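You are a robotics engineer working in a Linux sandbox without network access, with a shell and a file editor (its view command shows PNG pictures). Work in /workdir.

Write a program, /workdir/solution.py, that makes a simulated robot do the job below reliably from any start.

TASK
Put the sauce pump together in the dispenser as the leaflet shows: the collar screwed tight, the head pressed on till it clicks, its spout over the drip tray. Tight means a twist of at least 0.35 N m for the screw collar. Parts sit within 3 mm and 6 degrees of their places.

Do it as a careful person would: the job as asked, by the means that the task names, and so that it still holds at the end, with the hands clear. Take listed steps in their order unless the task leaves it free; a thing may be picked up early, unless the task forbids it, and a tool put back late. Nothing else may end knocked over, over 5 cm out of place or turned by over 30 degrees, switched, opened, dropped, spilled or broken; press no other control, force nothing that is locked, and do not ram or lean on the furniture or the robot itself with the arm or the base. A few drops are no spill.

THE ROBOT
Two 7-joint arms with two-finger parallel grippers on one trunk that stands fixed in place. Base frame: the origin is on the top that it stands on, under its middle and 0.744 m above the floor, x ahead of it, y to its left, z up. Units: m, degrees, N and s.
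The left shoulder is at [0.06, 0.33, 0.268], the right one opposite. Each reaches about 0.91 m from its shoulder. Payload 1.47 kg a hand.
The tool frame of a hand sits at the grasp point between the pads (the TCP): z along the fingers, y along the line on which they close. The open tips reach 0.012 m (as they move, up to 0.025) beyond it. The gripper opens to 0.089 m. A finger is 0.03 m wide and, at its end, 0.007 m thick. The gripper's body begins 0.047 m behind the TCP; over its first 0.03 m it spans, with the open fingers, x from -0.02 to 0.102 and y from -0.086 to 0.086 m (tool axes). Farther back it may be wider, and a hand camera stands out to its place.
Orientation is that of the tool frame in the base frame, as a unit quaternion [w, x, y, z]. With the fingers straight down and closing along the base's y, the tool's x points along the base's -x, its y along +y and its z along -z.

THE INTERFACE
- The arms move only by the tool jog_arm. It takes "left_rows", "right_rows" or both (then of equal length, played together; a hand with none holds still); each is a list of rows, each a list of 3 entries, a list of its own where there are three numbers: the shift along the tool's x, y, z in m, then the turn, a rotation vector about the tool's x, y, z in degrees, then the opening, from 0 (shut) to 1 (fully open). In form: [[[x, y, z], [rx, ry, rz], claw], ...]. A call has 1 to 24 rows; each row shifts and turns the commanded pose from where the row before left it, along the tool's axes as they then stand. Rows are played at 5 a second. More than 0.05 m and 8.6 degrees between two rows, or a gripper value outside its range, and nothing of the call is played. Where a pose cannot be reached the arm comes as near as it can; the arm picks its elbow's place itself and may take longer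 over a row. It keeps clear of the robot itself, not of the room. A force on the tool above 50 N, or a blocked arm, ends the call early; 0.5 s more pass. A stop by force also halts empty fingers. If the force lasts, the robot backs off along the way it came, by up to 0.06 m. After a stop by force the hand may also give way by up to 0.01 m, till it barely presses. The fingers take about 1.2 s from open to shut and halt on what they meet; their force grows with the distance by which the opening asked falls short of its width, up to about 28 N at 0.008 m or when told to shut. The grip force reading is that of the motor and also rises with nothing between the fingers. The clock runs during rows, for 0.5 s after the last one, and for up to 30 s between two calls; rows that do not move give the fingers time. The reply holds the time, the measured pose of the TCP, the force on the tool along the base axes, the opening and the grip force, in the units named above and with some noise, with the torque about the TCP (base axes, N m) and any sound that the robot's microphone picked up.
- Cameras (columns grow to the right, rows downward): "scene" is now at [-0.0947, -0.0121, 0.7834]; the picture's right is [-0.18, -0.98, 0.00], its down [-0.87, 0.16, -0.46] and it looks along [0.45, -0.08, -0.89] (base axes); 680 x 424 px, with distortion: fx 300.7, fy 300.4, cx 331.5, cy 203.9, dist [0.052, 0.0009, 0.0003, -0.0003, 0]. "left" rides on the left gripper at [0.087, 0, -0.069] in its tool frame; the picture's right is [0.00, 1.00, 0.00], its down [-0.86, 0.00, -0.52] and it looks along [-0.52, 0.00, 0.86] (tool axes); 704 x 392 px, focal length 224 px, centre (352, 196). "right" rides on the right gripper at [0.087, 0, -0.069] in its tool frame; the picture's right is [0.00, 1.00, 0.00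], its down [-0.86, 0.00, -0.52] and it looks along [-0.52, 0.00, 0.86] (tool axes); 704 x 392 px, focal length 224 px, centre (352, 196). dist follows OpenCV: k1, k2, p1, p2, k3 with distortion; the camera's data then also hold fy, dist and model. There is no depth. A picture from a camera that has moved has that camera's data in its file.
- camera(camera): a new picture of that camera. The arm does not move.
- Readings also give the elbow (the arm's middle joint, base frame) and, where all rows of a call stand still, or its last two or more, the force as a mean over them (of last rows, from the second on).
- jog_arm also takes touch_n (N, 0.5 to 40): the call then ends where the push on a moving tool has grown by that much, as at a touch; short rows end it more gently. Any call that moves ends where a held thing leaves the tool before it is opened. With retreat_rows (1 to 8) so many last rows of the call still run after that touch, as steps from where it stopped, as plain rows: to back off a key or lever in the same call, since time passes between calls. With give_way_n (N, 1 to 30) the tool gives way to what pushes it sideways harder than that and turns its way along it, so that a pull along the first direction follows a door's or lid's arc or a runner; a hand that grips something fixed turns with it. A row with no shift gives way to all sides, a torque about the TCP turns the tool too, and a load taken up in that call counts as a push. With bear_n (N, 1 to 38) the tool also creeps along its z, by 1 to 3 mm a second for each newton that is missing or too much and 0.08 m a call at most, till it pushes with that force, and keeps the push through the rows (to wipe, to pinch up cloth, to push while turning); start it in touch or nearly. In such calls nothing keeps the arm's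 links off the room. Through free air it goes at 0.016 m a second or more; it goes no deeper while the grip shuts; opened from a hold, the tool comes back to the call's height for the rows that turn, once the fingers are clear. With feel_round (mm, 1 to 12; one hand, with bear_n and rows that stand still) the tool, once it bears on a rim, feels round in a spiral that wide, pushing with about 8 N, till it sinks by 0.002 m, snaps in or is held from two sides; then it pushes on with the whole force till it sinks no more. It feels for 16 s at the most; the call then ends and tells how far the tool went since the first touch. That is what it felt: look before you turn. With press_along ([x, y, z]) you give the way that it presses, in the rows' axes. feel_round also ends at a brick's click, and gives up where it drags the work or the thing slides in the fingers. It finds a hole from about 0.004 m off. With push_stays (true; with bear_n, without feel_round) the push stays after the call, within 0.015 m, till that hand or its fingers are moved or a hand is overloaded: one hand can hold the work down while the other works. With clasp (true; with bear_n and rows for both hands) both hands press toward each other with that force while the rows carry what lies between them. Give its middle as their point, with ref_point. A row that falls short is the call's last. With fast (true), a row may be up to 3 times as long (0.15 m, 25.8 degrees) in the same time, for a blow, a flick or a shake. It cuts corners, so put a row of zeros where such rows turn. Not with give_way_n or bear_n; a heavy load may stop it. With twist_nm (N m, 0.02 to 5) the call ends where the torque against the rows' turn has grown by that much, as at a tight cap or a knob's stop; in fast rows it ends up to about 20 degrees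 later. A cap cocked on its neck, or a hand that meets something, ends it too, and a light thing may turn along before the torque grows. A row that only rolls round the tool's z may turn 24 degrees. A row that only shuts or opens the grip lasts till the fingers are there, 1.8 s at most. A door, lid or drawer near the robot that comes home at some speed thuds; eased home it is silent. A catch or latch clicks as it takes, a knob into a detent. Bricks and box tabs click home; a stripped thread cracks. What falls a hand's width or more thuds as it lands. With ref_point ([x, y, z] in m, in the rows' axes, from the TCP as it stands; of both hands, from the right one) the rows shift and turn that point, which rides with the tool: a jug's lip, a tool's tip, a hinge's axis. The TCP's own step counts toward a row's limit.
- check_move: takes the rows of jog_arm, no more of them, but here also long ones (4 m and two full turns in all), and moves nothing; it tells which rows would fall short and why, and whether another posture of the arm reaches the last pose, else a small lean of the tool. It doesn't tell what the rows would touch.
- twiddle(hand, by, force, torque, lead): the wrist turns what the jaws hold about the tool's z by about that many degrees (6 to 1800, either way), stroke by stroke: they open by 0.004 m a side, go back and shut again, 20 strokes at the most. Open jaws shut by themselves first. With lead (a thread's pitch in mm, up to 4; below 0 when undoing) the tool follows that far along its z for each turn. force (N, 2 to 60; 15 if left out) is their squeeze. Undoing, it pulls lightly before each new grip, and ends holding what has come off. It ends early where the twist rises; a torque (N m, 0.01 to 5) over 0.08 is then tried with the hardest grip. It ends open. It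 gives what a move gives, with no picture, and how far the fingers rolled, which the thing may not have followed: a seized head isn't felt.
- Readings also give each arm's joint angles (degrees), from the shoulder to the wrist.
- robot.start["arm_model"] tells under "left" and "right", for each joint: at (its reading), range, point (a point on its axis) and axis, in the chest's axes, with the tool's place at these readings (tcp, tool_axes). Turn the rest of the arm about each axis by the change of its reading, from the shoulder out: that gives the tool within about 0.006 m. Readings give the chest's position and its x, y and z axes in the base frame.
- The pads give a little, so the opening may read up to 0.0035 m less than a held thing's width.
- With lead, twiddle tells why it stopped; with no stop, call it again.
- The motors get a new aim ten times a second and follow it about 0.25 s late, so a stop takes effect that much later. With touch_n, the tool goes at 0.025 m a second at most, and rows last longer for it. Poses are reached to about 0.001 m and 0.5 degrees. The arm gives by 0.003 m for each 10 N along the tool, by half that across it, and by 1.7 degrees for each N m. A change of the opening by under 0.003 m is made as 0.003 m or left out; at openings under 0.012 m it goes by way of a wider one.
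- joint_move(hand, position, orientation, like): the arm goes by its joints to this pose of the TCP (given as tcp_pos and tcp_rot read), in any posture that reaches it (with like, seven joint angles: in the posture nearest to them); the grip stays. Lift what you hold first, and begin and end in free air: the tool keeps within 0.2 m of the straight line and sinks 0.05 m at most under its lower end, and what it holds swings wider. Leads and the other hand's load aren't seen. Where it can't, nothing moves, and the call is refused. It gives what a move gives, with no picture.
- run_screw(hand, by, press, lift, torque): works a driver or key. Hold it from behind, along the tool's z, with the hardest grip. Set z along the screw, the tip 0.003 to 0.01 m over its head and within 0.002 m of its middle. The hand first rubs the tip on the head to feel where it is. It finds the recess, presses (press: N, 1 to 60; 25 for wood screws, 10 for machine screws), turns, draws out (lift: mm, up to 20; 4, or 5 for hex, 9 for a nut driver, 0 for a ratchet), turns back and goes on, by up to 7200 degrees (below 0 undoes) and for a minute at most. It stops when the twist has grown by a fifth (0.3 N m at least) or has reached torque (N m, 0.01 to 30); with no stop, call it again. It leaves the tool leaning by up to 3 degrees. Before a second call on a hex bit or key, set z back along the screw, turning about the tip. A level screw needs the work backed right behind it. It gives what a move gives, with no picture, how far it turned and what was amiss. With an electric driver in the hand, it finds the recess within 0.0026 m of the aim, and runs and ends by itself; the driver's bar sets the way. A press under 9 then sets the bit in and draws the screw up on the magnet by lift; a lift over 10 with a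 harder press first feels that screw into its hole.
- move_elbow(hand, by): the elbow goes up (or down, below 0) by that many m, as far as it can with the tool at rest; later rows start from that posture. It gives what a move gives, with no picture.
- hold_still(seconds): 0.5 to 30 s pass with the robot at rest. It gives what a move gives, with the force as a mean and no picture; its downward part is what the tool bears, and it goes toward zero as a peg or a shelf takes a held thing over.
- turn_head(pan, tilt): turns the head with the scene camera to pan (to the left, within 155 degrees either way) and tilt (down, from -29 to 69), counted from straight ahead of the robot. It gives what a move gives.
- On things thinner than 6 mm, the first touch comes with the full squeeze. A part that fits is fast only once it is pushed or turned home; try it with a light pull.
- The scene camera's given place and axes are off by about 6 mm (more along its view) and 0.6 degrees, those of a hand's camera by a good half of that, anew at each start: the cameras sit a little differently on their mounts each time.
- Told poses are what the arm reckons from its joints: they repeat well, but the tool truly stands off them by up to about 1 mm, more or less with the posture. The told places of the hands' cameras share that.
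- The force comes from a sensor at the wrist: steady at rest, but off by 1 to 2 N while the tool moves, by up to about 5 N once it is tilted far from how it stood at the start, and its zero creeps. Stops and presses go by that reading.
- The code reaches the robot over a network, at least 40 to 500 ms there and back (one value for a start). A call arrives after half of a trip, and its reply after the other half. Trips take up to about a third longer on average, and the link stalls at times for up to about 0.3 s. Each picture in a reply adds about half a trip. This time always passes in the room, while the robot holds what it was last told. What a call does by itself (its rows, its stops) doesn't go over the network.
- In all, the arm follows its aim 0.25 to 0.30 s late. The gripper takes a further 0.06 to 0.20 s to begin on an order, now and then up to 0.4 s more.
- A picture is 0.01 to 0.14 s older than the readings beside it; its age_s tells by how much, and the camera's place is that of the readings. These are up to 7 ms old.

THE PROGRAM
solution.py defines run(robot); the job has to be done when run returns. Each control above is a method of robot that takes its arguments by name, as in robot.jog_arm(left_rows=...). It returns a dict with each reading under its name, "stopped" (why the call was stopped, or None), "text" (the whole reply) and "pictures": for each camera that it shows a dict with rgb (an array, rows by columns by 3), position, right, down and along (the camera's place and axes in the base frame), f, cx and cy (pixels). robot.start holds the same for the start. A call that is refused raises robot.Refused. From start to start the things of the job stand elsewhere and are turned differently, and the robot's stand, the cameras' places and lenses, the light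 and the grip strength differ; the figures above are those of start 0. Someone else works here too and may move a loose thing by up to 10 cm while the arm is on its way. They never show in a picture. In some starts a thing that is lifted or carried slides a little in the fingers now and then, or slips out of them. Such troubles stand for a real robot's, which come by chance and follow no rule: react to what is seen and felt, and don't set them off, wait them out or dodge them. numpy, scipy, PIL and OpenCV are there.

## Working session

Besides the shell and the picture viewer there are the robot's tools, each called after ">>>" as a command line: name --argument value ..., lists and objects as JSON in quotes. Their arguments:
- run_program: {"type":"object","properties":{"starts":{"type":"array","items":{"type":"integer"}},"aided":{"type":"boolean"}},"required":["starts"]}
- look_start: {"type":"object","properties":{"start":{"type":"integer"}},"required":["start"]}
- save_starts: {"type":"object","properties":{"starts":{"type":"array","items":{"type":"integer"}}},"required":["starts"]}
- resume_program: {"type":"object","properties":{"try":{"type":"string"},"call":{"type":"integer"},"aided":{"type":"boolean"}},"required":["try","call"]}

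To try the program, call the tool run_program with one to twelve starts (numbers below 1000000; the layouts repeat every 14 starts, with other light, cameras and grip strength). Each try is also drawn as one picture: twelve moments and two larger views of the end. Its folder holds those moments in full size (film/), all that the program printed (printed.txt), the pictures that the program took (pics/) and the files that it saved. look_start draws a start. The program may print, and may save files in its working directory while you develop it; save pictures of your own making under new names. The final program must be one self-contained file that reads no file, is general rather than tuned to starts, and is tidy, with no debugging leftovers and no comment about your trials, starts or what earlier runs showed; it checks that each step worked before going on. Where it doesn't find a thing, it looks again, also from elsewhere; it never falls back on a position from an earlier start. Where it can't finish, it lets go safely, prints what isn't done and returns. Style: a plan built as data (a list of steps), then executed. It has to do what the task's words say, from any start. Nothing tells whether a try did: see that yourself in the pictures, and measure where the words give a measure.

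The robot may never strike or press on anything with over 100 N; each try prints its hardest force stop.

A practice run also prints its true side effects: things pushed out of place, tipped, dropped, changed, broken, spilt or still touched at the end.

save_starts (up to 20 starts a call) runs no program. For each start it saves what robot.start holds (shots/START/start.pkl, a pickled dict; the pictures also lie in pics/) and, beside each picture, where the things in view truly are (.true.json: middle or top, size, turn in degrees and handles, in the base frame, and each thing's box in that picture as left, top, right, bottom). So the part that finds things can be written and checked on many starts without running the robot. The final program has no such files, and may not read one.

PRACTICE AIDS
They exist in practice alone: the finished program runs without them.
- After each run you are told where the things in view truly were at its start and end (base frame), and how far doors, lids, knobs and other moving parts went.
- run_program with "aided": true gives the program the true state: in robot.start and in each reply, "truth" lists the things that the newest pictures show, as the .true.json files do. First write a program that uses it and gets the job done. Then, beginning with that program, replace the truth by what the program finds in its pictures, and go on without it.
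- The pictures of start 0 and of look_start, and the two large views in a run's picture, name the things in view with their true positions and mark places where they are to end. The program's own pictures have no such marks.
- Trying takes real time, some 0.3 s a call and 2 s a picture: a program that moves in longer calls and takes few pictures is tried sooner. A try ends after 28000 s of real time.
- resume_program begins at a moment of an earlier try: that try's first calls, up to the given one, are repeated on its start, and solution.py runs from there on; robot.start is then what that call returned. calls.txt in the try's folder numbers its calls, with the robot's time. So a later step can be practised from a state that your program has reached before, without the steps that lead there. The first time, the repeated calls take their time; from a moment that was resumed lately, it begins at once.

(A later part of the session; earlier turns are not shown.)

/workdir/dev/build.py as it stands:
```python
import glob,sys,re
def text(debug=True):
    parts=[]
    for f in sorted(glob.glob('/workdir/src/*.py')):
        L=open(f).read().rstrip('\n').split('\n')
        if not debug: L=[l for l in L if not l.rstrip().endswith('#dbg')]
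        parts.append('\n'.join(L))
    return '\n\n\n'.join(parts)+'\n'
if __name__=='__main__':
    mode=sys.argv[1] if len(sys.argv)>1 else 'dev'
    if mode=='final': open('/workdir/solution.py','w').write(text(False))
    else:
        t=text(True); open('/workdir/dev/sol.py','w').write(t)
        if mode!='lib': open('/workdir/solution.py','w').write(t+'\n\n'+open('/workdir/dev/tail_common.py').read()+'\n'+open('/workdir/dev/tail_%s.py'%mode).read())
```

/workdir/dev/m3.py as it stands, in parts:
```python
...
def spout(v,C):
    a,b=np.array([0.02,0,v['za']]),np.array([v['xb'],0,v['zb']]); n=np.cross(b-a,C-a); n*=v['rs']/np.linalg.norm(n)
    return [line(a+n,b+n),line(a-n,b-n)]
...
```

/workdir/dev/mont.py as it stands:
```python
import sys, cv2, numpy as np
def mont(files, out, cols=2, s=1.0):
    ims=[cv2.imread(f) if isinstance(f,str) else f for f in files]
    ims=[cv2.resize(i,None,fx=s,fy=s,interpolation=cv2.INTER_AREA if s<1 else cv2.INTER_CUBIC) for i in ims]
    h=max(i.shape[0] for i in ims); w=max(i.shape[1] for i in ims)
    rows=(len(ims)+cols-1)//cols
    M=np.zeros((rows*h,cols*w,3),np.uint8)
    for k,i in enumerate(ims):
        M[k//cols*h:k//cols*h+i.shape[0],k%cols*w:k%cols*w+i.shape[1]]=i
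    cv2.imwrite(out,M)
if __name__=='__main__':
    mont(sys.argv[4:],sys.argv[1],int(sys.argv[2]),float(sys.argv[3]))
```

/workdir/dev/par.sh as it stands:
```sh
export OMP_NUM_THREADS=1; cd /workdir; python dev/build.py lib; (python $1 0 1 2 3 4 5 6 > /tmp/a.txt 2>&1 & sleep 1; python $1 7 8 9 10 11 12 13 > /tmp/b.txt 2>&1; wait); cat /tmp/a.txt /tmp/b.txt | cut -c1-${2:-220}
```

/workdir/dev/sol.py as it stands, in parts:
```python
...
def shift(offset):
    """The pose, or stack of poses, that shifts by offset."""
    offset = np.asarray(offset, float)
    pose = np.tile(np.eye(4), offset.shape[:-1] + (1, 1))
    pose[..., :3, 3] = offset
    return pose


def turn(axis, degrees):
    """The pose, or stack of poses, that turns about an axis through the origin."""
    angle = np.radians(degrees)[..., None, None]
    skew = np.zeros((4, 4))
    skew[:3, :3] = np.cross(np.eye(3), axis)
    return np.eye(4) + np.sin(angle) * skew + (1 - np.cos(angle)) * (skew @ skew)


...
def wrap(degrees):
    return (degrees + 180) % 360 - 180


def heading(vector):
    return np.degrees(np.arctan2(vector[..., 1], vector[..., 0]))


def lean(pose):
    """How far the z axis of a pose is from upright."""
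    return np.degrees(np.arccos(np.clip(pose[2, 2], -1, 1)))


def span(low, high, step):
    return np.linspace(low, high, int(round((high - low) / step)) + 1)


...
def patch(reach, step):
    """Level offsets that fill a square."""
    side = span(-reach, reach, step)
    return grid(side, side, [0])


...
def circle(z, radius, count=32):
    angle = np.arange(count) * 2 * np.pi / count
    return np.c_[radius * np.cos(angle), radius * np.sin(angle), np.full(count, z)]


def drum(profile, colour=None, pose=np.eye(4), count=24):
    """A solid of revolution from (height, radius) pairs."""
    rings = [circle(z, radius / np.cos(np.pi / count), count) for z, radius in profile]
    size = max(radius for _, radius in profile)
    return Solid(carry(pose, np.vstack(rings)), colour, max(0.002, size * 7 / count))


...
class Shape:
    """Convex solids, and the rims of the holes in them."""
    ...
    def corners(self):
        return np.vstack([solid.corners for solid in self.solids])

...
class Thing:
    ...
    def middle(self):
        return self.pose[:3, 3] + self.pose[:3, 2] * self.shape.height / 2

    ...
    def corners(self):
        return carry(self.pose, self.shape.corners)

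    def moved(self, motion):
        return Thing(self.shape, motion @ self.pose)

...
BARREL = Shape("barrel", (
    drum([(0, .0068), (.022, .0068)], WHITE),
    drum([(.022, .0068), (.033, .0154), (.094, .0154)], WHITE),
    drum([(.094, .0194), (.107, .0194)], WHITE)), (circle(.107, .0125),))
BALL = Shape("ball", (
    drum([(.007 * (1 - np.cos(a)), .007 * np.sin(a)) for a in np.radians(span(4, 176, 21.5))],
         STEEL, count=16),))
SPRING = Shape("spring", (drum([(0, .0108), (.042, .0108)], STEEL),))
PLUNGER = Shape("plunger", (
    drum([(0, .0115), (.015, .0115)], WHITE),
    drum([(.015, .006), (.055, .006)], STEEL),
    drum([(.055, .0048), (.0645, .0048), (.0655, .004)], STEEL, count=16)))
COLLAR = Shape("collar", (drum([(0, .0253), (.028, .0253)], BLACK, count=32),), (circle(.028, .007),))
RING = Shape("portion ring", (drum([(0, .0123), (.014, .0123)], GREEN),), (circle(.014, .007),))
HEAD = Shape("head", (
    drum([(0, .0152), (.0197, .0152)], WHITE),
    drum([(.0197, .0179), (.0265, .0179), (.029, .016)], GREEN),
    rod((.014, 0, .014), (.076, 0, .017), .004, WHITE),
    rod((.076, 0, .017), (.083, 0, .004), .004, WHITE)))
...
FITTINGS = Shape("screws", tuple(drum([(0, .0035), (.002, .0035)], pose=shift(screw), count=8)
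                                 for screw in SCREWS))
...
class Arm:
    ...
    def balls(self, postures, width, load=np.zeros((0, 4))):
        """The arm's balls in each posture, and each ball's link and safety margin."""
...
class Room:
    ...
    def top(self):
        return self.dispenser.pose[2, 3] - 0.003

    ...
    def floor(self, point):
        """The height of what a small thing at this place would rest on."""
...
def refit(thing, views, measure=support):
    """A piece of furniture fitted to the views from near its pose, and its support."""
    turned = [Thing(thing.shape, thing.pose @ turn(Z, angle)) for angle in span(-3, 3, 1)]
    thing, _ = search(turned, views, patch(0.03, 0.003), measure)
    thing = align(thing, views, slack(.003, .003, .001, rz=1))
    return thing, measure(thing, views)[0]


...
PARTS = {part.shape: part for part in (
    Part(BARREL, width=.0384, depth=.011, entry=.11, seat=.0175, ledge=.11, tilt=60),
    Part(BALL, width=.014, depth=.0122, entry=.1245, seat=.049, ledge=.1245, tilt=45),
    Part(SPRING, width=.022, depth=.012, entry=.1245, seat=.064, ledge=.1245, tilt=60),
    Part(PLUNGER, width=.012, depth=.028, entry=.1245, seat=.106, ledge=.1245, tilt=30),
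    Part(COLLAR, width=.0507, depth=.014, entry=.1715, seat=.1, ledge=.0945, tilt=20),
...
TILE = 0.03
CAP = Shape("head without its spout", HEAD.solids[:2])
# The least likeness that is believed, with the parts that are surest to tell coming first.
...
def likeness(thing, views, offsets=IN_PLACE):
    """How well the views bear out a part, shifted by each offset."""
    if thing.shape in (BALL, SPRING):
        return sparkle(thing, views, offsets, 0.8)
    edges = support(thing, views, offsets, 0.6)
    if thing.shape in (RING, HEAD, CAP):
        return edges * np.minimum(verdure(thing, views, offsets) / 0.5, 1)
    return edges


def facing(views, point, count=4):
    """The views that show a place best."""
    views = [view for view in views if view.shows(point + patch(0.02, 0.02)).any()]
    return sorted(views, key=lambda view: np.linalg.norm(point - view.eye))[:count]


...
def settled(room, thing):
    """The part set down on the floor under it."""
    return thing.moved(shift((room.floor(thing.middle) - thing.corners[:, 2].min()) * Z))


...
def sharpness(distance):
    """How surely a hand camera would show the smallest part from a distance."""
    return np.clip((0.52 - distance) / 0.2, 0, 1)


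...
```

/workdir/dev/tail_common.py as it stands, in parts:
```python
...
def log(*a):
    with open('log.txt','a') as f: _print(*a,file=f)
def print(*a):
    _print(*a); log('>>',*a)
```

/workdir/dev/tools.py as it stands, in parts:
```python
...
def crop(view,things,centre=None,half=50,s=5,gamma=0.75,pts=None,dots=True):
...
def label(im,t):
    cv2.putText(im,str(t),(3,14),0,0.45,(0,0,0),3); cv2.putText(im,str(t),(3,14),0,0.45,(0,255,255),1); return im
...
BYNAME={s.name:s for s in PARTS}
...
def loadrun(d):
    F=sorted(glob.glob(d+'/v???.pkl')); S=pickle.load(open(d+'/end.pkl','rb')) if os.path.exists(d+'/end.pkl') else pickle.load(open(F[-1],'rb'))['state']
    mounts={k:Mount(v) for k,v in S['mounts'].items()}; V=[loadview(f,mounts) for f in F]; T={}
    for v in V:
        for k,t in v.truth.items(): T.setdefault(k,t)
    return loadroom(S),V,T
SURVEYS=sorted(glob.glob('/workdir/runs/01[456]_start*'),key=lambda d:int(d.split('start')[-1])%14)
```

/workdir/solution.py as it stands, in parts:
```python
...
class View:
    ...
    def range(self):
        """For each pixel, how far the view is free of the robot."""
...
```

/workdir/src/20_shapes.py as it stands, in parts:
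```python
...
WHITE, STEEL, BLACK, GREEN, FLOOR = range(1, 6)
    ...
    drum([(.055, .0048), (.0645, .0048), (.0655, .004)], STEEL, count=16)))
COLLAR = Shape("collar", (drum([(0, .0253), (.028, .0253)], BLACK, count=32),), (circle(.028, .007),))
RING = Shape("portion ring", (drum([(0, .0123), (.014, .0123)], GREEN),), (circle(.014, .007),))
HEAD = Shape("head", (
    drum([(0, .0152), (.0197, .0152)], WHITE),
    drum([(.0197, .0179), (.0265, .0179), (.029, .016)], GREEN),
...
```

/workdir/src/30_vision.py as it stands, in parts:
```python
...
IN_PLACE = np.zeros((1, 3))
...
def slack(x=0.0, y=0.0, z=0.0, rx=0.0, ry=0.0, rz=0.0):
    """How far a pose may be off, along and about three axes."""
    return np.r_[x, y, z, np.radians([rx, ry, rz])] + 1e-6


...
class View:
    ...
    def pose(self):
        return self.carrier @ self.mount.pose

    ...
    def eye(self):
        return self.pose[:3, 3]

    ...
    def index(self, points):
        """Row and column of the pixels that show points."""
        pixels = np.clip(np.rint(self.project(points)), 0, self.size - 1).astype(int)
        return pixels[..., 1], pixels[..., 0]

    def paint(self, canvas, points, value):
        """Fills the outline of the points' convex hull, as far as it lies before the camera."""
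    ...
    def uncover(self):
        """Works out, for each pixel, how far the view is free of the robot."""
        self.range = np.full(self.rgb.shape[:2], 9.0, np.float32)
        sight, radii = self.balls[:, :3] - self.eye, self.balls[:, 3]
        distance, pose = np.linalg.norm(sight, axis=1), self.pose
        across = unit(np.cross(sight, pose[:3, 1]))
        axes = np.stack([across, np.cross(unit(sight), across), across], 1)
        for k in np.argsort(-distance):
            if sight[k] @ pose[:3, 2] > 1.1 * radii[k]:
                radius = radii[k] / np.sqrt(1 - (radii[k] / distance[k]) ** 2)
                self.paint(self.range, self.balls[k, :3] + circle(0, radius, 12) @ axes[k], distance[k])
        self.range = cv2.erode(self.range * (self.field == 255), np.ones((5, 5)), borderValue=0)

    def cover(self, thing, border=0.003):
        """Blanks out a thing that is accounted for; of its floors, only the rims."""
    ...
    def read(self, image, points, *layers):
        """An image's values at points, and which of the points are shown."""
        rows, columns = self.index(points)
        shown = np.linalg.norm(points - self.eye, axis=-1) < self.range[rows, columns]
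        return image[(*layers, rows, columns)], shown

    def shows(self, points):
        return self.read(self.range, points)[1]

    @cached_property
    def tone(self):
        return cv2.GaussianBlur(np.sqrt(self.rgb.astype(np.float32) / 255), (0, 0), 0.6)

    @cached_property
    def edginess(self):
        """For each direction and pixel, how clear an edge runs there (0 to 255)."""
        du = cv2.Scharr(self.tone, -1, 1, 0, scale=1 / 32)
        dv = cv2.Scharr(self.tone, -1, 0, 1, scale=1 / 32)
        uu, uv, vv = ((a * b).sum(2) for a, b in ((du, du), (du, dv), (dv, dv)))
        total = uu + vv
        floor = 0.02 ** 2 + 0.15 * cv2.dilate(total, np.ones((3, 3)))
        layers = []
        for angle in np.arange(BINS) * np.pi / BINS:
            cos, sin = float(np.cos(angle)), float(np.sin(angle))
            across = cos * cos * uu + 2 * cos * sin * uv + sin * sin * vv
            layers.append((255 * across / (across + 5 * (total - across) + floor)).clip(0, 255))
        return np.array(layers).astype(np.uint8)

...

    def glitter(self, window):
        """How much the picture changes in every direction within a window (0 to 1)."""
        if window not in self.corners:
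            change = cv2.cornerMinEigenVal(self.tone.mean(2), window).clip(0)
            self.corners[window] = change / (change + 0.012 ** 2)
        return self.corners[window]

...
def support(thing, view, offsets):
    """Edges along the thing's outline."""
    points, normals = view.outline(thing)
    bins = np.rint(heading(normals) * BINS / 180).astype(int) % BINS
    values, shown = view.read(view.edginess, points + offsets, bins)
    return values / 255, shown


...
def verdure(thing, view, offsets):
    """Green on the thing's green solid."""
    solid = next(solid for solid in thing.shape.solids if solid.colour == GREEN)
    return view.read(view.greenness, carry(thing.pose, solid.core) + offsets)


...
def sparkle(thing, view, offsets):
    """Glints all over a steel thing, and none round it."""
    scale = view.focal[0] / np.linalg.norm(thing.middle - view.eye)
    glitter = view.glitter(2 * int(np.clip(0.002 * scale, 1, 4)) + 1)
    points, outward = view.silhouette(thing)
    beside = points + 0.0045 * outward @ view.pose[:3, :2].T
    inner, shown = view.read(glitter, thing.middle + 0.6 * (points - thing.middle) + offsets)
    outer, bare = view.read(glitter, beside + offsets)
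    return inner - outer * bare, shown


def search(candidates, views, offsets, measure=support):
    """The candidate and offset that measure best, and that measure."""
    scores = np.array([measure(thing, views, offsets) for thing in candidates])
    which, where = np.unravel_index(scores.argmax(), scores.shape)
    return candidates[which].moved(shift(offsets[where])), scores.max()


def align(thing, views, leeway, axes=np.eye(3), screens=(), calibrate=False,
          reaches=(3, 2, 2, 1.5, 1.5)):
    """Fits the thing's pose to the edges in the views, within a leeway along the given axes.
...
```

View /workdir/v/a.png

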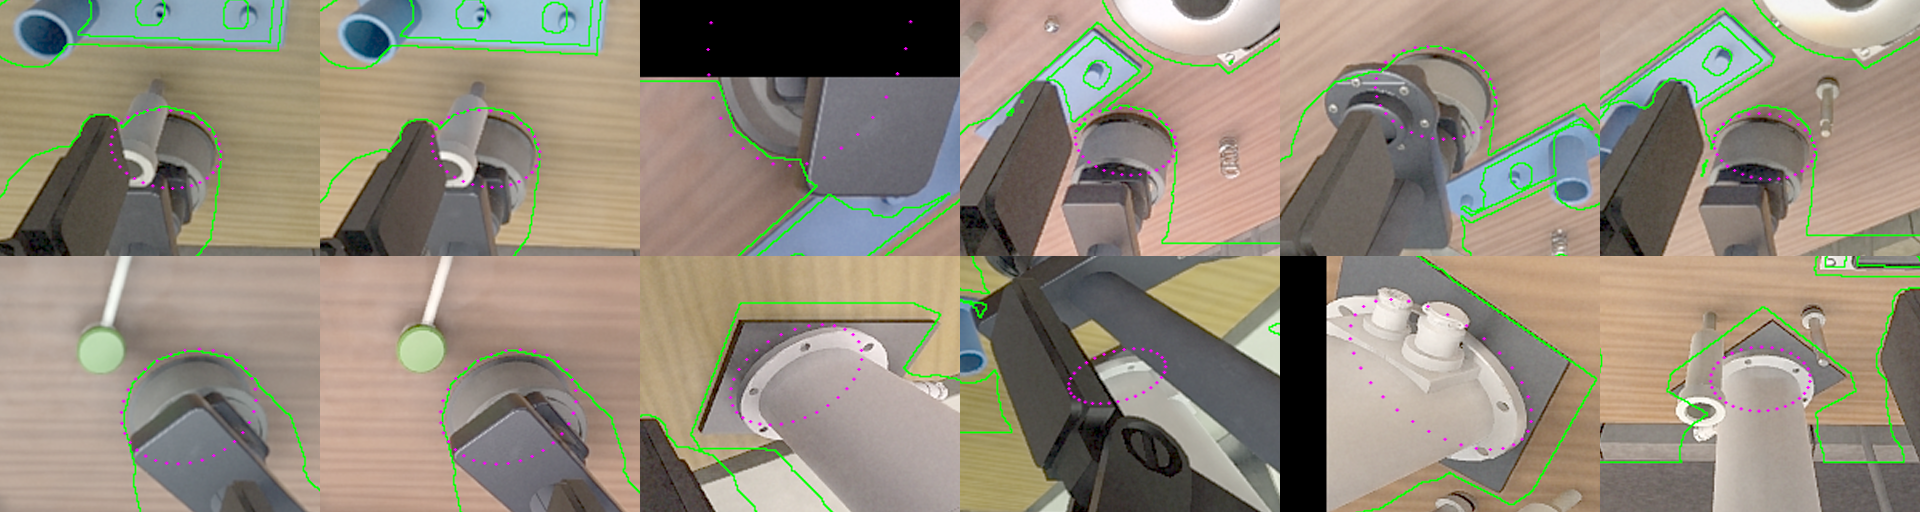

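```bash
cd /workdir && python - <<'E'
p='src/30_vision.py'; s=open(p).read()
a=s.index("    @cached_property\n    def oddness"); b=s.index("    def glitter(")
s=s[:a]+'''    def stir(self):
        """For each pixel, the distance to the nearest clear edge that is not blanked out."""
        plain = (self.edginess.max(0) < 140) | (self.range < 1)
        return cv2.distanceTransform(plain.astype(np.uint8), cv2.DIST_L2, 3)

'''+s[b:]
s=s.replace('''        for k in np.argsort(-distance):''','''        for k in np.argsort(radii - distance):''')
s=s.replace('''                self.paint(self.range, self.balls[k, :3] + circle(0, radius, 12) @ axes[k], distance[k])''','''                rim = self.balls[k, :3] + circle(0, radius, 12) @ axes[k]
                self.paint(self.range, rim, distance[k] - 0.7 * radii[k])''')
s=s.replace("return inner - outer * bare, shown","return inner - 1.5 * outer * bare, shown")
open(p,'w').write(s)
E
cat > src/72_finding.py <<'E'
# ---------------------------------------------------------------- finding the parts

TILE = 0.03
CAP = Shape("head without its spout", HEAD.solids[:2])
# The least likeness that is believed; the parts that are surest to tell come first.
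BELIEF = {HEAD: .28, RING: .25, COLLAR: .33, BARREL: .28, PLUNGER: .29, SPRING: .42, BALL: .45}
# How far each part may lean when it is not upright and at rest.
FALLEN = {HEAD: (82, 180), RING: (90,), COLLAR: (90, 180), BARREL: (86.3, 180), PLUNGER: (97.7,),
          SPRING: (90,), BALL: ()}


def likeness(thing, views, offsets=IN_PLACE):
    """How well the views bear out a part, shifted by each offset."""
    if thing.shape in (BALL, SPRING):
        return sparkle(thing, views, offsets, 0.8)
    edges = support(thing, views, offsets, 0.6)
    if thing.shape in (RING, HEAD, CAP):
        return edges * np.minimum(verdure(thing, views, offsets) / 0.5, 1)
    return edges


def facing(views, point, count=4):
    """The views that show a place best."""
    views = [view for view in views if view.shows(point + patch(0.015, 0.015)).sum() > 2]
    return sorted(views, key=lambda view: np.linalg.norm(point - view.eye))[:count]


def stirred_tiles(room, views, height):
    """The tiles of the counter over which the views agree on something at a height, surest first."""
    cells = room.cells(0.006, border=0.02) + (height + 0.003) * Z
    votes = np.zeros((2, len(cells)))
    for view in views:
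        distance = np.linalg.norm(cells - view.eye, axis=1)
        stir, shown = view.read(view.stir(), cells)
        nearness = np.clip(1.3 - stir * distance / view.focal[0] / 0.016, 0, 1)
        votes += shown * sharpness(distance) * np.array([nearness, np.ones(len(cells))])
    votes = votes[0] / (votes[1] + 0.2)
    tiles, which = np.unique(np.rint(cells[votes > 0.55] / TILE) * TILE * (1, 1, 0), axis=0,
                             return_inverse=True)
    return tiles[np.argsort(-np.bincount(which.ravel(), votes[votes > 0.55] - 0.5))] + room.top * Z


def settled(room, thing):
    """The part set down on the floor under it."""
    return thing.moved(shift((room.floor(thing.middle) - thing.corners[:, 2].min()) * Z))


def swivelled(thing, axis, angles):
    """The thing turned by each angle about an axis through its middle."""
    return [thing.moved(shift(thing.middle) @ turn(axis, angle) @ shift(-thing.middle))
            for angle in angles]


def pinned(room, thing, views, reach=0.004):
    """A part fitted to the views from near its pose, and its likeness."""
    views = facing(views, thing.middle + thing.shape.height / 2 * Z)
    turns = [0] if lean(thing.pose) < 5 and thing.shape is not HEAD else span(-12, 12, 4)
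    for step in (reach / 4, 0.0004):
        things = [settled(room, turned) for turned in swivelled(thing, Z, turns)]
        thing, _ = search(things, views, patch(4 * step, step), likeness)
        turns = turns[::2] / 4 if len(turns) > 1 else turns
    if thing.shape not in (BALL, SPRING):
        thing = align(thing, views, slack(.001, .001, .0003, rz=2), reaches=(2, 1.5, 1.5))
    return thing, likeness(thing, views)[0]


def spotted(room, shape, slope, views):
    """The best place on the counter for a part that leans by slope, and its likeness there."""
    model = CAP if shape is HEAD else shape
    rest = Thing(model, turn(Y, slope) @ shift(-model.height / 2 * Z))
    lying, found = 0 < slope < 180, []
    height = np.ptp(rest.corners[:, 2]) - 0.003
    headings = range(0, 180 if shape in (RING, SPRING) else 360, 15) if lying else [0]
    for tile in stirred_tiles(room, views, height)[:12 if lying else 60]:
        things = swivelled(settled(room, rest.moved(shift(tile))), Z, headings)
        near = facing(views, tile + height * Z, 3)
        found.append(search(things, near, patch(TILE / 2, 0.003), likeness))
    best = (None, 0)
    for thing, _ in sorted(found, key=lambda entry: -entry[1])[:3]:
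        if shape is HEAD:
            spouts = swivelled(Thing(HEAD, thing.pose), thing.pose[:3, 2], range(0, 360, 5))
            thing, _ = search(spouts, facing(views, thing.middle), patch(0.002, 0.002))
        best = max(best, pinned(room, thing, views), key=lambda entry: entry[1])
    return best


def recognise(room, views, shapes):
    """Searches the views for those parts, enters them in the room, and tells which were found."""
    found = set()
    for view in views:
        view.uncover()
        for thing in [*room.things, Thing(FITTINGS, room.dispenser.pose)]:
            if thing.shape not in shapes:
                view.cover(thing)
    for upright in (True, False):
        for shape in BELIEF:
            for slope in ([0] if upright else FALLEN[shape]):
                if shape in shapes and shape not in found:
                    thing, score = spotted(room, shape, slope, views)
                    log("   spotted", shape.name, slope, round(score, 2), thing and thing.middle)  #dbg
                    if score > BELIEF[shape]:
                        found.add(shape)
                        room.loose[shape] = thing
                        for view in views:
                            view.cover(thing)
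    return found
E
cat > dev/t16.py <<'E'
from tools import *
for d in (SURVEYS if len(sys.argv)<2 else [SURVEYS[int(a)] for a in sys.argv[1:]]):
    room,V,T=loadrun(d)
    room.leaflet,a=refit(room.leaflet,V[:6],pallor); room.stand,b=refit(room.stand,V[:6])
    for n in (6,10):
        t0=time.time(); L=[]; sol.log=lambda *a:L.append(a); room.loose={}
        F=recognise(room,V[:n],set(PARTS)); print(d[-3:],n,end=' ')
        for _,name,slope,sc,m in L:
            sh=BYNAME[name]; e=np.linalg.norm((m-T[sh].middle)[:2])*1000 if m is not None else 999; ok=sc>BELIEF[sh]
            print('%s%s %.2f%s'%(name[:3],'/%d'%slope if slope else '',sc,('(%.0f)'%e if e<6 else ' WRONG(%.0f)'%e) if ok else ('-miss' if e<6 else '-')),end=' ')
        print('%.0fs'%(time.time()-t0),'h%.0f'%wrap(heading(room.loose[HEAD].pose[:3,0])-heading(T[HEAD].pose[:3,0])) if HEAD in F else '',flush=True)
E
bash dev/par.sh dev/t16.py 250
```

```text
t14 6 hea 0.51(2) por 0.49(0) col 0.19- bar 0.16- plu 0.32(1) spr 0.58(1) bal 0.62(2) col/90 0.22- col/180 0.55(2) bar/86 0.19- bar/180 0.14- 6s h-1
t14 10 hea 0.51(2) por 0.53(1) col 0.50(1) bar 0.43(0) plu 0.35(1) spr 0.58(1) bal 0.62(2) 3s h-1
rt1 6 hea 0.46(2) por 0.48(3) col 0.64(1) bar 0.49(1) plu 0.45(2) spr 0.57(1) bal 0.16- 3s h0
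rt1 10 hea 0.45(1) por 0.51(1) col 0.64(1) bar 0.49(1) plu 0.45(2) spr 0.59(1) bal 0.08- 3s h1
rt2 6 hea 0.15- por 0.59(1) col 0.58(1) bar 0.40(2) plu 0.19- spr 0.59(2) bal 0.30- hea/82 0.00- hea/180 0.00- plu/97 0.27- 7s 
rt2 10 hea 0.45(1) por 0.56(1) col 0.52(1) bar 0.36(2) plu 0.18- spr 0.59(2) bal 0.30- plu/97 0.26- 4s h-1
rt3 6 hea 0.19- por 0.59(0) col 0.64(1) bar 0.48(1) plu 0.18- spr 0.73(2) bal 0.26- hea/82 0.00- hea/180 0.00- plu/97 0.25- 7s 
rt3 10 hea 0.17- por 0.64(0) col 0.63(1) bar 0.51(0) plu 0.17- spr 0.73(2) bal 0.51(1) hea/82 0.00- hea/180 0.00- plu/97 0.26- 7s 
rt4 6 hea 0.47(4) por 0.48(3) col 0.62(2) bar 0.52(1) plu 0.48(1) spr 0.51(1) bal 0.69(2) 3s h0
rt4 10 hea 0.49(3) por 0.50(1) col 0.62(1) bar 0.52(1) plu 0.48(1) spr 0.51(1) bal 0.69(2) 3s h0
rt5 6 hea 0.10- por 0.62(1) col 0.59(1) bar 0.52(1) plu 0.45(0) spr 0.68(1) bal 0.48(3) hea/82 0.00- hea/180 0.00- 6s 
rt5 10 hea 0.52(1) por 0.62(0) col 0.60(2) bar 0.51(1) plu 0.43(0) spr 0.67(1) bal 0.52(2) 3s h0
rt6 6 hea 0.47(2) por 0.60(1) col 0.18- bar 0.16- plu 0.39(1) spr 0.33- bal 0.22- col/90 0.22- col/180 0.18- bar/86 0.21- bar/180 0.17- spr/90 0.62(2) 7s h-1
rt6 10 hea 0.47(2) por 0.60(1) col 0.53(0) bar 0.48(1) plu 0.19- spr 0.33- bal 0.21- plu/97 0.24- spr/90 0.62(2) 5s h-1
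rt7 6 hea 0.29 WRONG(12) por 0.55(0) col 0.18- bar 0.16- plu 0.42(0) spr 0.53 WRONG(10) bal 0.57(1) col/90 0.22- col/180 0.36(2) bar/86 0.17- bar/180 0.16- 6s h-1
rt7 10 hea 0.51(0) por 0.55(0) col 0.51(0) bar 0.16- plu 0.22- spr 0.47 WRONG(10) bal 0.57(1) bar/86 0.18- bar/180 0.16- plu/97 0.21- 7s h-1
rt8 6 hea 0.31 WRONG(9) por 0.63(1) col 0.59(2) bar 0.15- plu 0.46(2) spr 0.65(2) bal 0.65(1) bar/86 0.18- bar/180 0.16- 5s h3
rt8 10 hea 0.50(2) por 0.61(0) col 0.63(1) bar 0.15- plu 0.46(1) spr 0.63(2) bal 0.65(1) bar/86 0.18- bar/180 0.15- 5s h1
rt9 6 hea 0.57(1) por 0.56(0) col 0.61(1) bar 0.44(1) plu 0.23- spr 0.51(1) bal 0.60(3) plu/97 0.26- 4s h1
rt9 10 hea 0.57(1) por 0.56(0) col 0.62(1) bar 0.44(1) plu 0.23-miss spr 0.23- bal 0.55(2) plu/97 0.22- spr/90 0.14- 5s h1
t10 6 hea 0.51(4) por 0.52(1) col 0.48(1) bar 0.17- plu 0.37(0) spr 0.66(2) bal 0.66(1) bar/86 0.17- bar/180 0.20- 5s h-2
t10 10 hea 0.49(2) por 0.54(1) col 0.48(1) bar 0.17- plu 0.37(0) spr 0.66(2) bal 0.66(1) bar/86 0.19- bar/180 0.20- 5s h-1
t11 6 hea 0.17- por 0.58(0) col 0.60(0) bar 0.52(1) plu 0.46(1) spr 0.53(2) bal 0.67(1) hea/82 0.00- hea/180 0.00- 6s 
t11 10 hea 0.48(3) por 0.58(0) col 0.60(0) bar 0.52(1) plu 0.46(1) spr 0.49(2) bal 0.67(1) 3s h2
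t12 6 hea 0.13- por 0.00- col 0.19- bar 0.17- plu 0.20- spr 0.53(1) bal 0.71(0) hea/82 0.02- hea/180 0.16- por/90 0.00- col/90 0.16- col/180 0.18- bar/86 0.20- bar/180 0.15- plu/97 0.23- 11s 
t12 10 hea 0.50(1) por 0.62(1) col 0.60(0) bar 0.17- plu 0.20- spr 0.53(1) bal 0.71(0) bar/86 0.20- bar/180 0.15- plu/97 0.23- 6s h0
t13 6 hea 0.52(2) por 0.58(1) col 0.66(1) bar 0.47(0) plu 0.22- spr 0.44(4) bal 0.54(1) plu/97 0.25- 4s h0
t13 10 hea 0.50(2) por 0.58(1) col 0.66(1) bar 0.45(0) plu 0.14- spr 0.31- bal 0.54(1) plu/97 0.22- spr/90 0.35- 5s h1
```

```bash
cd /workdir && cat > dev/t17.py <<'E'
from tools import *
for d in (SURVEYS if len(sys.argv)<2 else [SURVEYS[int(a)] for a in sys.argv[1:]]):
    room,V,T=loadrun(d)
    room.leaflet,a=refit(room.leaflet,V[:6],pallor); room.stand,b=refit(room.stand,V[:6])
    for v in V:
        for t in room.furniture+[Thing(FITTINGS,room.dispenser.pose)]: v.cover(t)
    print(d[-3:],end=' ')
    for sh in BELIEF:
        t=T[sh]; top=t.pose[:3,3]+(sh.height-.003)*t.pose[:3,2] if lean(t.pose)<45 else t.middle+.008*Z
        tiles=stirred_tiles(room,V,top[2]-room.top); D=abs(tiles-top)[:,:2].max(1); k=np.where(D<=.0155)[0]
        print('%s %s/%d'%(sh.name[:3],k[0] if len(k) else 'NO',len(tiles)),end=' ')
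        if not len(k) or k[0]>50:
            print([('%.2f'%np.linalg.norm(top-v.eye),int(1000*v.read(v.stir(),top)[0]*np.linalg.norm(top-v.eye)/224)) for v in V if v.shows(top) and np.linalg.norm(top-v.eye)<.5],end=' ')
        for v in V: v.cover(t)
    print(flush=True)
E
bash dev/par.sh dev/t17.py 330
```

```text
t14 hea 14/969 por 49/957 col 6/969 bar 22/870 plu 33/930 spr 0/965 bal 1/957 
rt1 hea 27/882 por 16/866 col 5/881 bar 8/835 plu 5/895 spr 0/888 bal 474/858 [('0.40', 0)] 
rt2 hea 25/926 por 1/915 col 27/930 bar 48/811 plu 732/909 [] spr 2/926 bal 350/920 [('0.33', 1), ('0.33', 0), ('0.28', 0), ('0.32', 1)] 
rt3 hea 118/870 [('0.26', 18), ('0.27', 18)] por 1/862 col 23/869 bar 2/823 plu 106/876 [('0.26', 2), ('0.24', 2), ('0.29', 1), ('0.25', 1), ('0.22', 2), ('0.30', 1)] spr 61/882 [('0.26', 1), ('0.29', 0), ('0.26', 1), ('0.26', 0)] bal 1/859 
rt4 hea 31/721 por 3/690 col 4/719 bar 0/690 plu 1/730 spr 0/730 bal 24/677 
rt5 hea 54/723 [('0.29', 20), ('0.27', 14), ('0.47', 9)] por 13/704 col 39/725 bar 3/712 plu 24/770 spr 2/760 bal 10/702 
rt6 hea 30/942 por 13/932 col 51/940 [('0.42', 1), ('0.43', 0), ('0.41', 0)] bar 39/873 plu 70/937 [('0.38', 1), ('0.47', 0), ('0.36', 1)] spr 1/938 bal 361/929 [('0.39', 1), ('0.29', 1)] 
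rt7 hea 58/849 [('0.44', 12), ('0.44', 8), ('0.29', 16), ('0.42', 8)] por 54/825 [('0.39', 2), ('0.40', 1), ('0.45', 2), ('0.39', 1), ('0.30', 2)] col 37/845 bar 271/785 [('0.25', 6)] plu 74/822 [('0.32', 1), ('0.30', 1), ('0.36', 1), ('0.32', 0), ('0.25', 1)] spr 0/835 bal 8/815 
rt8 hea 50/682 por 0/665 col 5/677 bar 456/677 [('0.21', 7)] plu 45/722 spr 3/702 bal 34/660 
rt9 hea 10/745 por 3/726 col 9/747 bar 31/717 plu 58/775 [('0.37', 0), ('0.37', 0), ('0.40', 0)] spr 66/777 [('0.29', 0)] bal 40/716 
t10 hea 41/841 por 0/819 col 3/834 bar 113/830 [('0.24', 4)] plu 127/849 [('0.34', 0), ('0.42', 0), ('0.22', 1), ('0.34', 0), ('0.40', 2)] spr 0/859 bal 1/812 
t11 hea 58/842 [('0.40', 8), ('0.30', 14)] por 6/808 col 21/830 bar 1/806 plu 29/845 spr 3/850 bal 1/804 
t12 hea 117/651 [('0.35', 10)] por 11/610 col 5/645 bar NO/715 [('0.39', 4), ('0.34', 49), ('0.40', 1)] plu 404/727 [('0.32', 1), ('0.23', 2)] spr 7/678 bal 1/601 
t13 hea 55/863 [('0.34', 17), ('0.33', 17), ('0.30', 11)] por 1/843 col 6/861 bar 39/844 plu 376/872 [('0.43', 0), ('0.23', 1)] spr 79/882 [('0.44', 0), ('0.43', 0), ('0.50', 0)] bal 4/839 
```

```bash
cd /workdir && python - <<'E'
p='src/30_vision.py'; s=open(p).read()
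a=s.index("    def stir(self)"); b=s.index("    def glitter(")
s=s[:a]+'''    def stir(self, reach):
        """For each pixel, how strong an edge that is not blanked out lies within reach (0 to 1)."""
        du, dv = self.slopes
        strength = np.sqrt((du * du + dv * dv).sum(2)) * cv2.erode(self.range, np.ones((3, 3))).clip(0, 1).round()
        disc = cv2.getStructuringElement(cv2.MORPH_ELLIPSE, (2 * int(reach) + 1,) * 2)
        return np.clip((cv2.dilate(strength, disc) - 0.03) / 0.06, 0, 1)

'''+s[b:]
s=s.replace('''    @cached_property
    def edginess(self):''','''    @cached_property
    def slopes(self):
        return [cv2.Scharr(self.tone, -1, *order, scale=1 / 32) for order in ((1, 0), (0, 1))]

    @cached_property
    def edginess(self):''')
s=s.replace('''        du = cv2.Scharr(self.tone, -1, 1, 0, scale=1 / 32)
        dv = cv2.Scharr(self.tone, -1, 0, 1, scale=1 / 32)
''','''        du, dv = self.slopes
''')
s=s.replace("cv2.erode(self.range, np.ones((3, 3))).clip(0, 1).round()","(self.range > 1)")
open(p,'w').write(s)
p='src/72_finding.py'; s=open(p).read()
a=s.index("def stirred_tiles"); b=s.index("def settled")
s=s[:a]+'''def stirred_tiles(room, views, height):
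    """The tiles of the counter over which the views agree on something at a height, surest first."""
    cells = room.cells(0.006, border=0.02) + (height + 0.003) * Z
    votes = np.zeros((2, len(cells)))
    for view in views:
        reach = min(0.015 * view.focal[0] / (view.eye[2] - cells[0, 2]), 30)
        stir, shown = view.read(view.stir(reach), cells)
        weight = shown * sharpness(np.linalg.norm(cells - view.eye, axis=1))
        votes += [weight * stir, weight]
    votes = votes[0] / (votes[1] + 0.1) - 0.4
    tiles, which = np.unique(np.rint(cells[votes > 0, :2] / TILE), axis=0, return_inverse=True)
    tiles = tiles[np.argsort(-np.bincount(which.ravel(), votes[votes > 0] ** 2))]
    return np.c_[tiles * TILE, np.full(len(tiles), room.top)]


'''+s[b:]
open(p,'w').write(s)
E
sed -i 's/,int(1000\*v.read(v.stir(),top)\[0\]\*np.linalg.norm(top-v.eye)\/224))/,int(10*v.read(v.stir(12),top)[0]))/' dev/t17.py; bash dev/par.sh dev/t17.py 330
```

```text
t14 hea 4/349 por 12/301 col 2/339 bar 2/562 plu 1/407 spr 0/351 bal 0/277 
rt1 hea 5/321 por 6/265 col 2/300 bar 0/612 plu 2/426 spr 0/326 bal 6/206 
rt2 hea 5/425 por 3/345 col 1/408 bar 6/573 plu 275/527 [] spr 0/437 bal 9/303 
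rt3 hea 10/385 por 2/300 col 0/354 bar 1/582 plu 20/482 spr 3/369 bal 0/247 
rt4 hea 59/333 [('0.48', 10), ('0.42', 10), ('0.46', 10), ('0.30', 0), ('0.28', 10)] por 5/237 col 2/297 bar 0/528 plu 7/421 spr 0/313 bal 1/182 
rt5 hea 7/257 por 11/198 col 4/244 bar 0/500 plu 11/369 spr 0/248 bal 5/138 
rt6 hea 4/364 por 2/297 col 5/341 bar 1/600 plu 1/449 spr 0/263 bal 14/246 
rt7 hea 10/278 por 9/237 col 1/257 bar 45/530 plu 6/366 spr 0/218 bal 0/192 
rt8 hea 14/277 por 0/206 col 1/247 bar 169/529 [('0.21', 10)] plu 57/350 [('0.47', 10), ('0.39', 10), ('0.29', 10)] spr 0/246 bal 0/159 
rt9 hea 0/344 por 0/262 col 0/319 bar 2/519 plu 0/424 spr 0/324 bal 1/205 
t10 hea 4/354 por 4/287 col 2/323 bar 7/586 plu 93/426 [('0.34', 10), ('0.42', 10), ('0.22', 10), ('0.34', 10), ('0.40', 10)] spr 0/350 bal 0/228 
t11 hea 6/366 por 2/300 col 4/340 bar 0/524 plu 6/440 spr 0/352 bal 0/241 
t12 hea 19/315 por 2/241 col 12/294 bar 326/541 [('0.39', 10), ('0.34', 0), ('0.40', 10)] plu 139/388 [('0.32', 10), ('0.23', 10)] spr 0/311 bal 0/197 
t13 hea 6/356 por 2/291 col 1/325 bar 0/559 plu 76/426 [('0.43', 10), ('0.23', 10)] spr 0/332 bal 1/234 
```

```bash
cd /workdir && python - <<'E'
p='src/72_finding.py'; s=open(p).read()
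a=s.index("def spotted(")
s=s[:a]+'''def resting(shape, slope):
    """A part about the origin that leans by slope; the head, for a start, without its spout."""
    model = CAP if shape is HEAD else shape
    return Thing(model, turn(Y, slope) @ shift(-model.height / 2 * Z))


def spotted(room, shape, slope, views, tiles):
    """The best pose on the tiles for a part that leans by slope, and its likeness."""
    headings = range(0, 180 if shape in (RING, SPRING) else 360, 15) if slope % 180 else [0]
    found = [(None, 0)]
    for tile in tiles:
        thing = settled(room, resting(shape, slope).moved(shift(tile)))
        near = facing(views, thing.middle + np.ptp(thing.corners[:, 2]) / 2 * Z, 3)
        found.append(search(swivelled(thing, Z, headings), near, patch(TILE / 2, 0.003), likeness))
    found.sort(key=lambda entry: -entry[1])
    for k, (thing, score) in enumerate(found[:3]):
        if score > 0.5 * BELIEF[shape]:
            if shape is HEAD:
                spouts = swivelled(Thing(HEAD, thing.pose), thing.pose[:3, 2], range(0, 360, 5))
                thing, _ = search(spouts, facing(views, thing.middle), patch(0.002, 0.002))
            found[k] = pinned(room, thing, views)
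    return max(found[:3], key=lambda entry: entry[1])


def sought(room, shape, slopes, views):
    """The best pose anywhere in the views for a part at one of the slopes, and its likeness."""
    found = [(None, 0)]
    for slope in slopes:
        tiles = stirred_tiles(room, views, np.ptp(resting(shape, slope).corners[:, 2]) - 0.003)
        found.append(spotted(room, shape, slope, views, tiles[:12] if slope else tiles))
    thing, score = max(found, key=lambda entry: entry[1])
    if score > BELIEF[shape] and 0 in slopes:
        for slope in FALLEN[shape]:
            other, rival = spotted(room, shape, slope, views, [thing.middle])
            if rival > 1.1 * score:
                thing, score = other, rival
    return thing, score


def blank_out(room, views, spared):
    """Blanks out in the views all that is known, but for the spared parts."""
    for view in views:
        view.uncover()
        for thing in [*room.things, Thing(FITTINGS, room.dispenser.pose)]:
            if thing.shape not in spared:
                view.cover(thing)


def recognise(room, views, shapes):
    """Searches the views for those parts, enters them in the room, and gives their likeness."""
    blank_out(room, views, shapes)
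    found = {}
    for fallen, shape in itertools.product((False, True), BELIEF):
        if shape in shapes and shape not in found:
            thing, score = sought(room, shape, FALLEN[shape] if fallen else [0], views)
            log("   sought", shape.name, thing and int(lean(thing.pose)), round(score, 2), thing and thing.middle)  #dbg
            if score > BELIEF[shape]:
                room.loose[shape], found[shape] = thing, score
                for view in views:
                    view.cover(thing)
    return found
'''
open(p,'w').write(s)
p='src/20_shapes.py'; s=open(p).read()
s=s.replace('''COLLAR = Shape("collar", (drum([(0, .0253), (.028, .0253)], BLACK, count=32),), (circle(.028, .007),))
RING = Shape("portion ring", (drum([(0, .0123), (.014, .0123)], GREEN),), (circle(.014, .007),))''','''COLLAR = Shape("collar", (drum([(0, .0253), (.028, .0253)], BLACK, count=32),),
               (circle(.028, .007), circle(0, .021)))
RING = Shape("portion ring", (drum([(0, .0123), (.014, .0123)], GREEN),),
             (circle(.014, .007), circle(0, .007)))''')
open(p,'w').write(s)
E
bash dev/par.sh dev/t16.py 230
```

```text
t14 6 hea 0.51(2) por 0.49(0) col 0.55(3) bar 0.45(3) plu 0.32(1) spr 0.58(1) bal 0.62(2) 6s h-1
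t14 10 hea 0.51(2) por 0.53(1) col 0.50(1) bar 0.43(0) plu 0.35(1) spr 0.58(1) bal 0.62(2) 11s h-1
rt1 6 hea 0.46(2) por 0.48(3) col 0.64(1) bar 0.49(1) plu 0.45(2) spr 0.57(1) bal 0.55 WRONG(432) 8s h0
rt1 10 hea 0.45(1) por 0.51(1) col 0.64(1) bar 0.49(1) plu 0.45(2) spr 0.59(1) bal 0.42-miss bal 0.00- 12s h1
rt2 6 hea 0.45(3) por 0.59(1) col 0.58(1) bar 0.40(2) plu 0.34(1) spr 0.59(2) bal 0.79(1) 7s h-2
rt2 10 hea 0.45(1) por 0.56(1) col 0.52(1) bar 0.36(2) plu 0.33(1) spr 0.59(2) bal 0.79(1) 13s h-1
rt3 6 hea 0.23-miss por 0.59(0) col 0.64(1) bar 0.48(1) plu 0.47(1) spr 0.73(2) bal 0.45-miss hea/180 0.26-miss bal 0.00- 8s 
rt3 10 hea 0.44(1) por 0.64(0) col 0.63(1) bar 0.51(0) plu 0.47(1) spr 0.73(2) bal 0.51(1) 11s h-0
rt4 6 hea 0.47(4) por 0.48(3) col 0.62(2) bar 0.52(1) plu 0.48(1) spr 0.51(1) bal 0.69(2) 7s h0
rt4 10 hea 0.49(3) por 0.50(1) col 0.62(1) bar 0.52(1) plu 0.48(1) spr 0.51(1) bal 0.69(2) 11s h0
rt5 6 hea 0.51(1) por 0.62(1) col 0.59(1) bar 0.52(1) plu 0.45(0) spr 0.68(1) bal 0.48(3) 6s h0
rt5 10 hea 0.53(1) por 0.62(0) col 0.60(2) bar 0.51(1) plu 0.43(0) spr 0.67(1) bal 0.52(2) 10s h0
rt6 6 hea 0.47(2) por 0.60(1) col 0.56(3) bar 0.51(2) plu 0.39(1) spr 0.36- bal 0.44- spr/90 0.62(2) bal 0.00- 7s h-1
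rt6 10 hea 0.47(2) por 0.60(1) col 0.53(0) bar 0.48(1) plu 0.39(1) spr 0.39- bal 0.54(2) spr/90 0.62(2) 12s h-1
rt7 6 hea 0.50(1) por 0.55(0) col 0.48(1) bar 0.18- plu 0.42(0) spr/90 0.74(0) bal 0.57(1) bar/86 0.19- 8s h-1
rt7 10 hea 0.51(0) por 0.55(0) col 0.51(0) bar 0.50(2) plu 0.42(0) spr/90 0.74(0) bal 0.57(1) 10s h-1
rt8 6 hea 0.45(3) por 0.63(1) col 0.59(2) bar 0.17- plu 0.46(2) spr 0.65(2) bal 0.65(1) bar/86 0.18- 9s h1
rt8 10 hea 0.50(2) por 0.61(0) col 0.63(1) bar 0.28-miss plu 0.46(1) spr 0.63(2) bal 0.65(1) bar/86 0.19- 12s h1
rt9 6 hea 0.57(1) por 0.56(0) col 0.61(1) bar 0.44(1) plu 0.39(1) spr 0.51(1) bal 0.60(3) 7s h1
rt9 10 hea 0.57(1) por 0.56(0) col 0.62(1) bar 0.44(1) plu 0.38(2) spr 0.45(2) bal 0.56(1) 11s h1
t10 6 hea 0.51(3) por 0.52(1) col 0.48(1) bar 0.47(2) plu 0.37(0) spr 0.66(2) bal 0.66(1) 6s h-1
t10 10 hea 0.49(2) por 0.54(1) col 0.48(1) bar 0.47(2) plu 0.37(0) spr 0.66(2) bal 0.66(1) 10s h-1
t11 6 hea 0.50(4) por 0.61(1) col 0.60(0) bar 0.52(1) plu 0.46(1) spr 0.53(2) bal 0.67(1) 6s h2
t11 10 hea 0.48(3) por 0.61(1) col 0.60(0) bar 0.52(1) plu 0.46(1) spr 0.49(2) bal 0.67(1) 11s h2
t12 6 hea 0.13- por 0.56(1) col 0.20- bar 0.48(0) plu 0.20- spr 0.53(1) bal 0.71(0) hea/82 0.01- col/90 0.20- plu/97 0.23- 8s 
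t12 10 hea 0.50(1) por 0.62(1) col 0.60(0) bar 0.48(0) plu 0.43(1) spr 0.53(1) bal 0.71(0) 10s h0
t13 6 hea 0.52(2) por 0.58(1) col 0.66(1) bar 0.47(0) plu 0.38(1) spr 0.44(4) bal 0.54(1) 7s h0
t13 10 hea 0.52(2) por 0.58(1) col 0.66(1) bar 0.45(0) plu 0.38(1) spr 0.44(4) bal 0.54(1) 11s h0
```

```bash
cd /workdir && cat > dev/t14.py <<'E'
from tools import *
cols=[]
for k,n,sh in ((1,6,BALL),(1,10,BALL),(3,6,BALL),(5,6,BALL),(6,6,BALL),(13,6,SPRING),(9,10,SPRING),(8,10,BARREL),(0,6,PLUNGER),(3,6,HEAD)):
    room,V,T=loadrun(SURVEYS[k]); V=V[:n]
    room.leaflet,a=refit(room.leaflet,V[:6],pallor); room.stand,b=refit(room.stand,V[:6])
    room.loose={s:T[s] for s in PARTS if s is not sh}; blank_out(room,V,[sh])
    t,s=sought(room,sh,[0],V); col=[]
    for v in facing(V,t.middle):
        v.rgb=v.rgb.copy(); v.rgb[v.range<1,:2]//=2
        col.append(label(crop(v,[t],half=25 if sh in(BALL,SPRING) else 50,s=3.6 if sh in(BALL,SPRING) else 1.8),'%.2f d%.2f'%(likeness(t,[v])[0],np.linalg.norm(v.eye-t.middle))))
    cols.append(np.vstack(col+[col[0]*0]*(4-len(col))))
cv2.imwrite('v/a.png',np.hstack(cols))
E
python dev/t14.py
```

```text
(no output)
```

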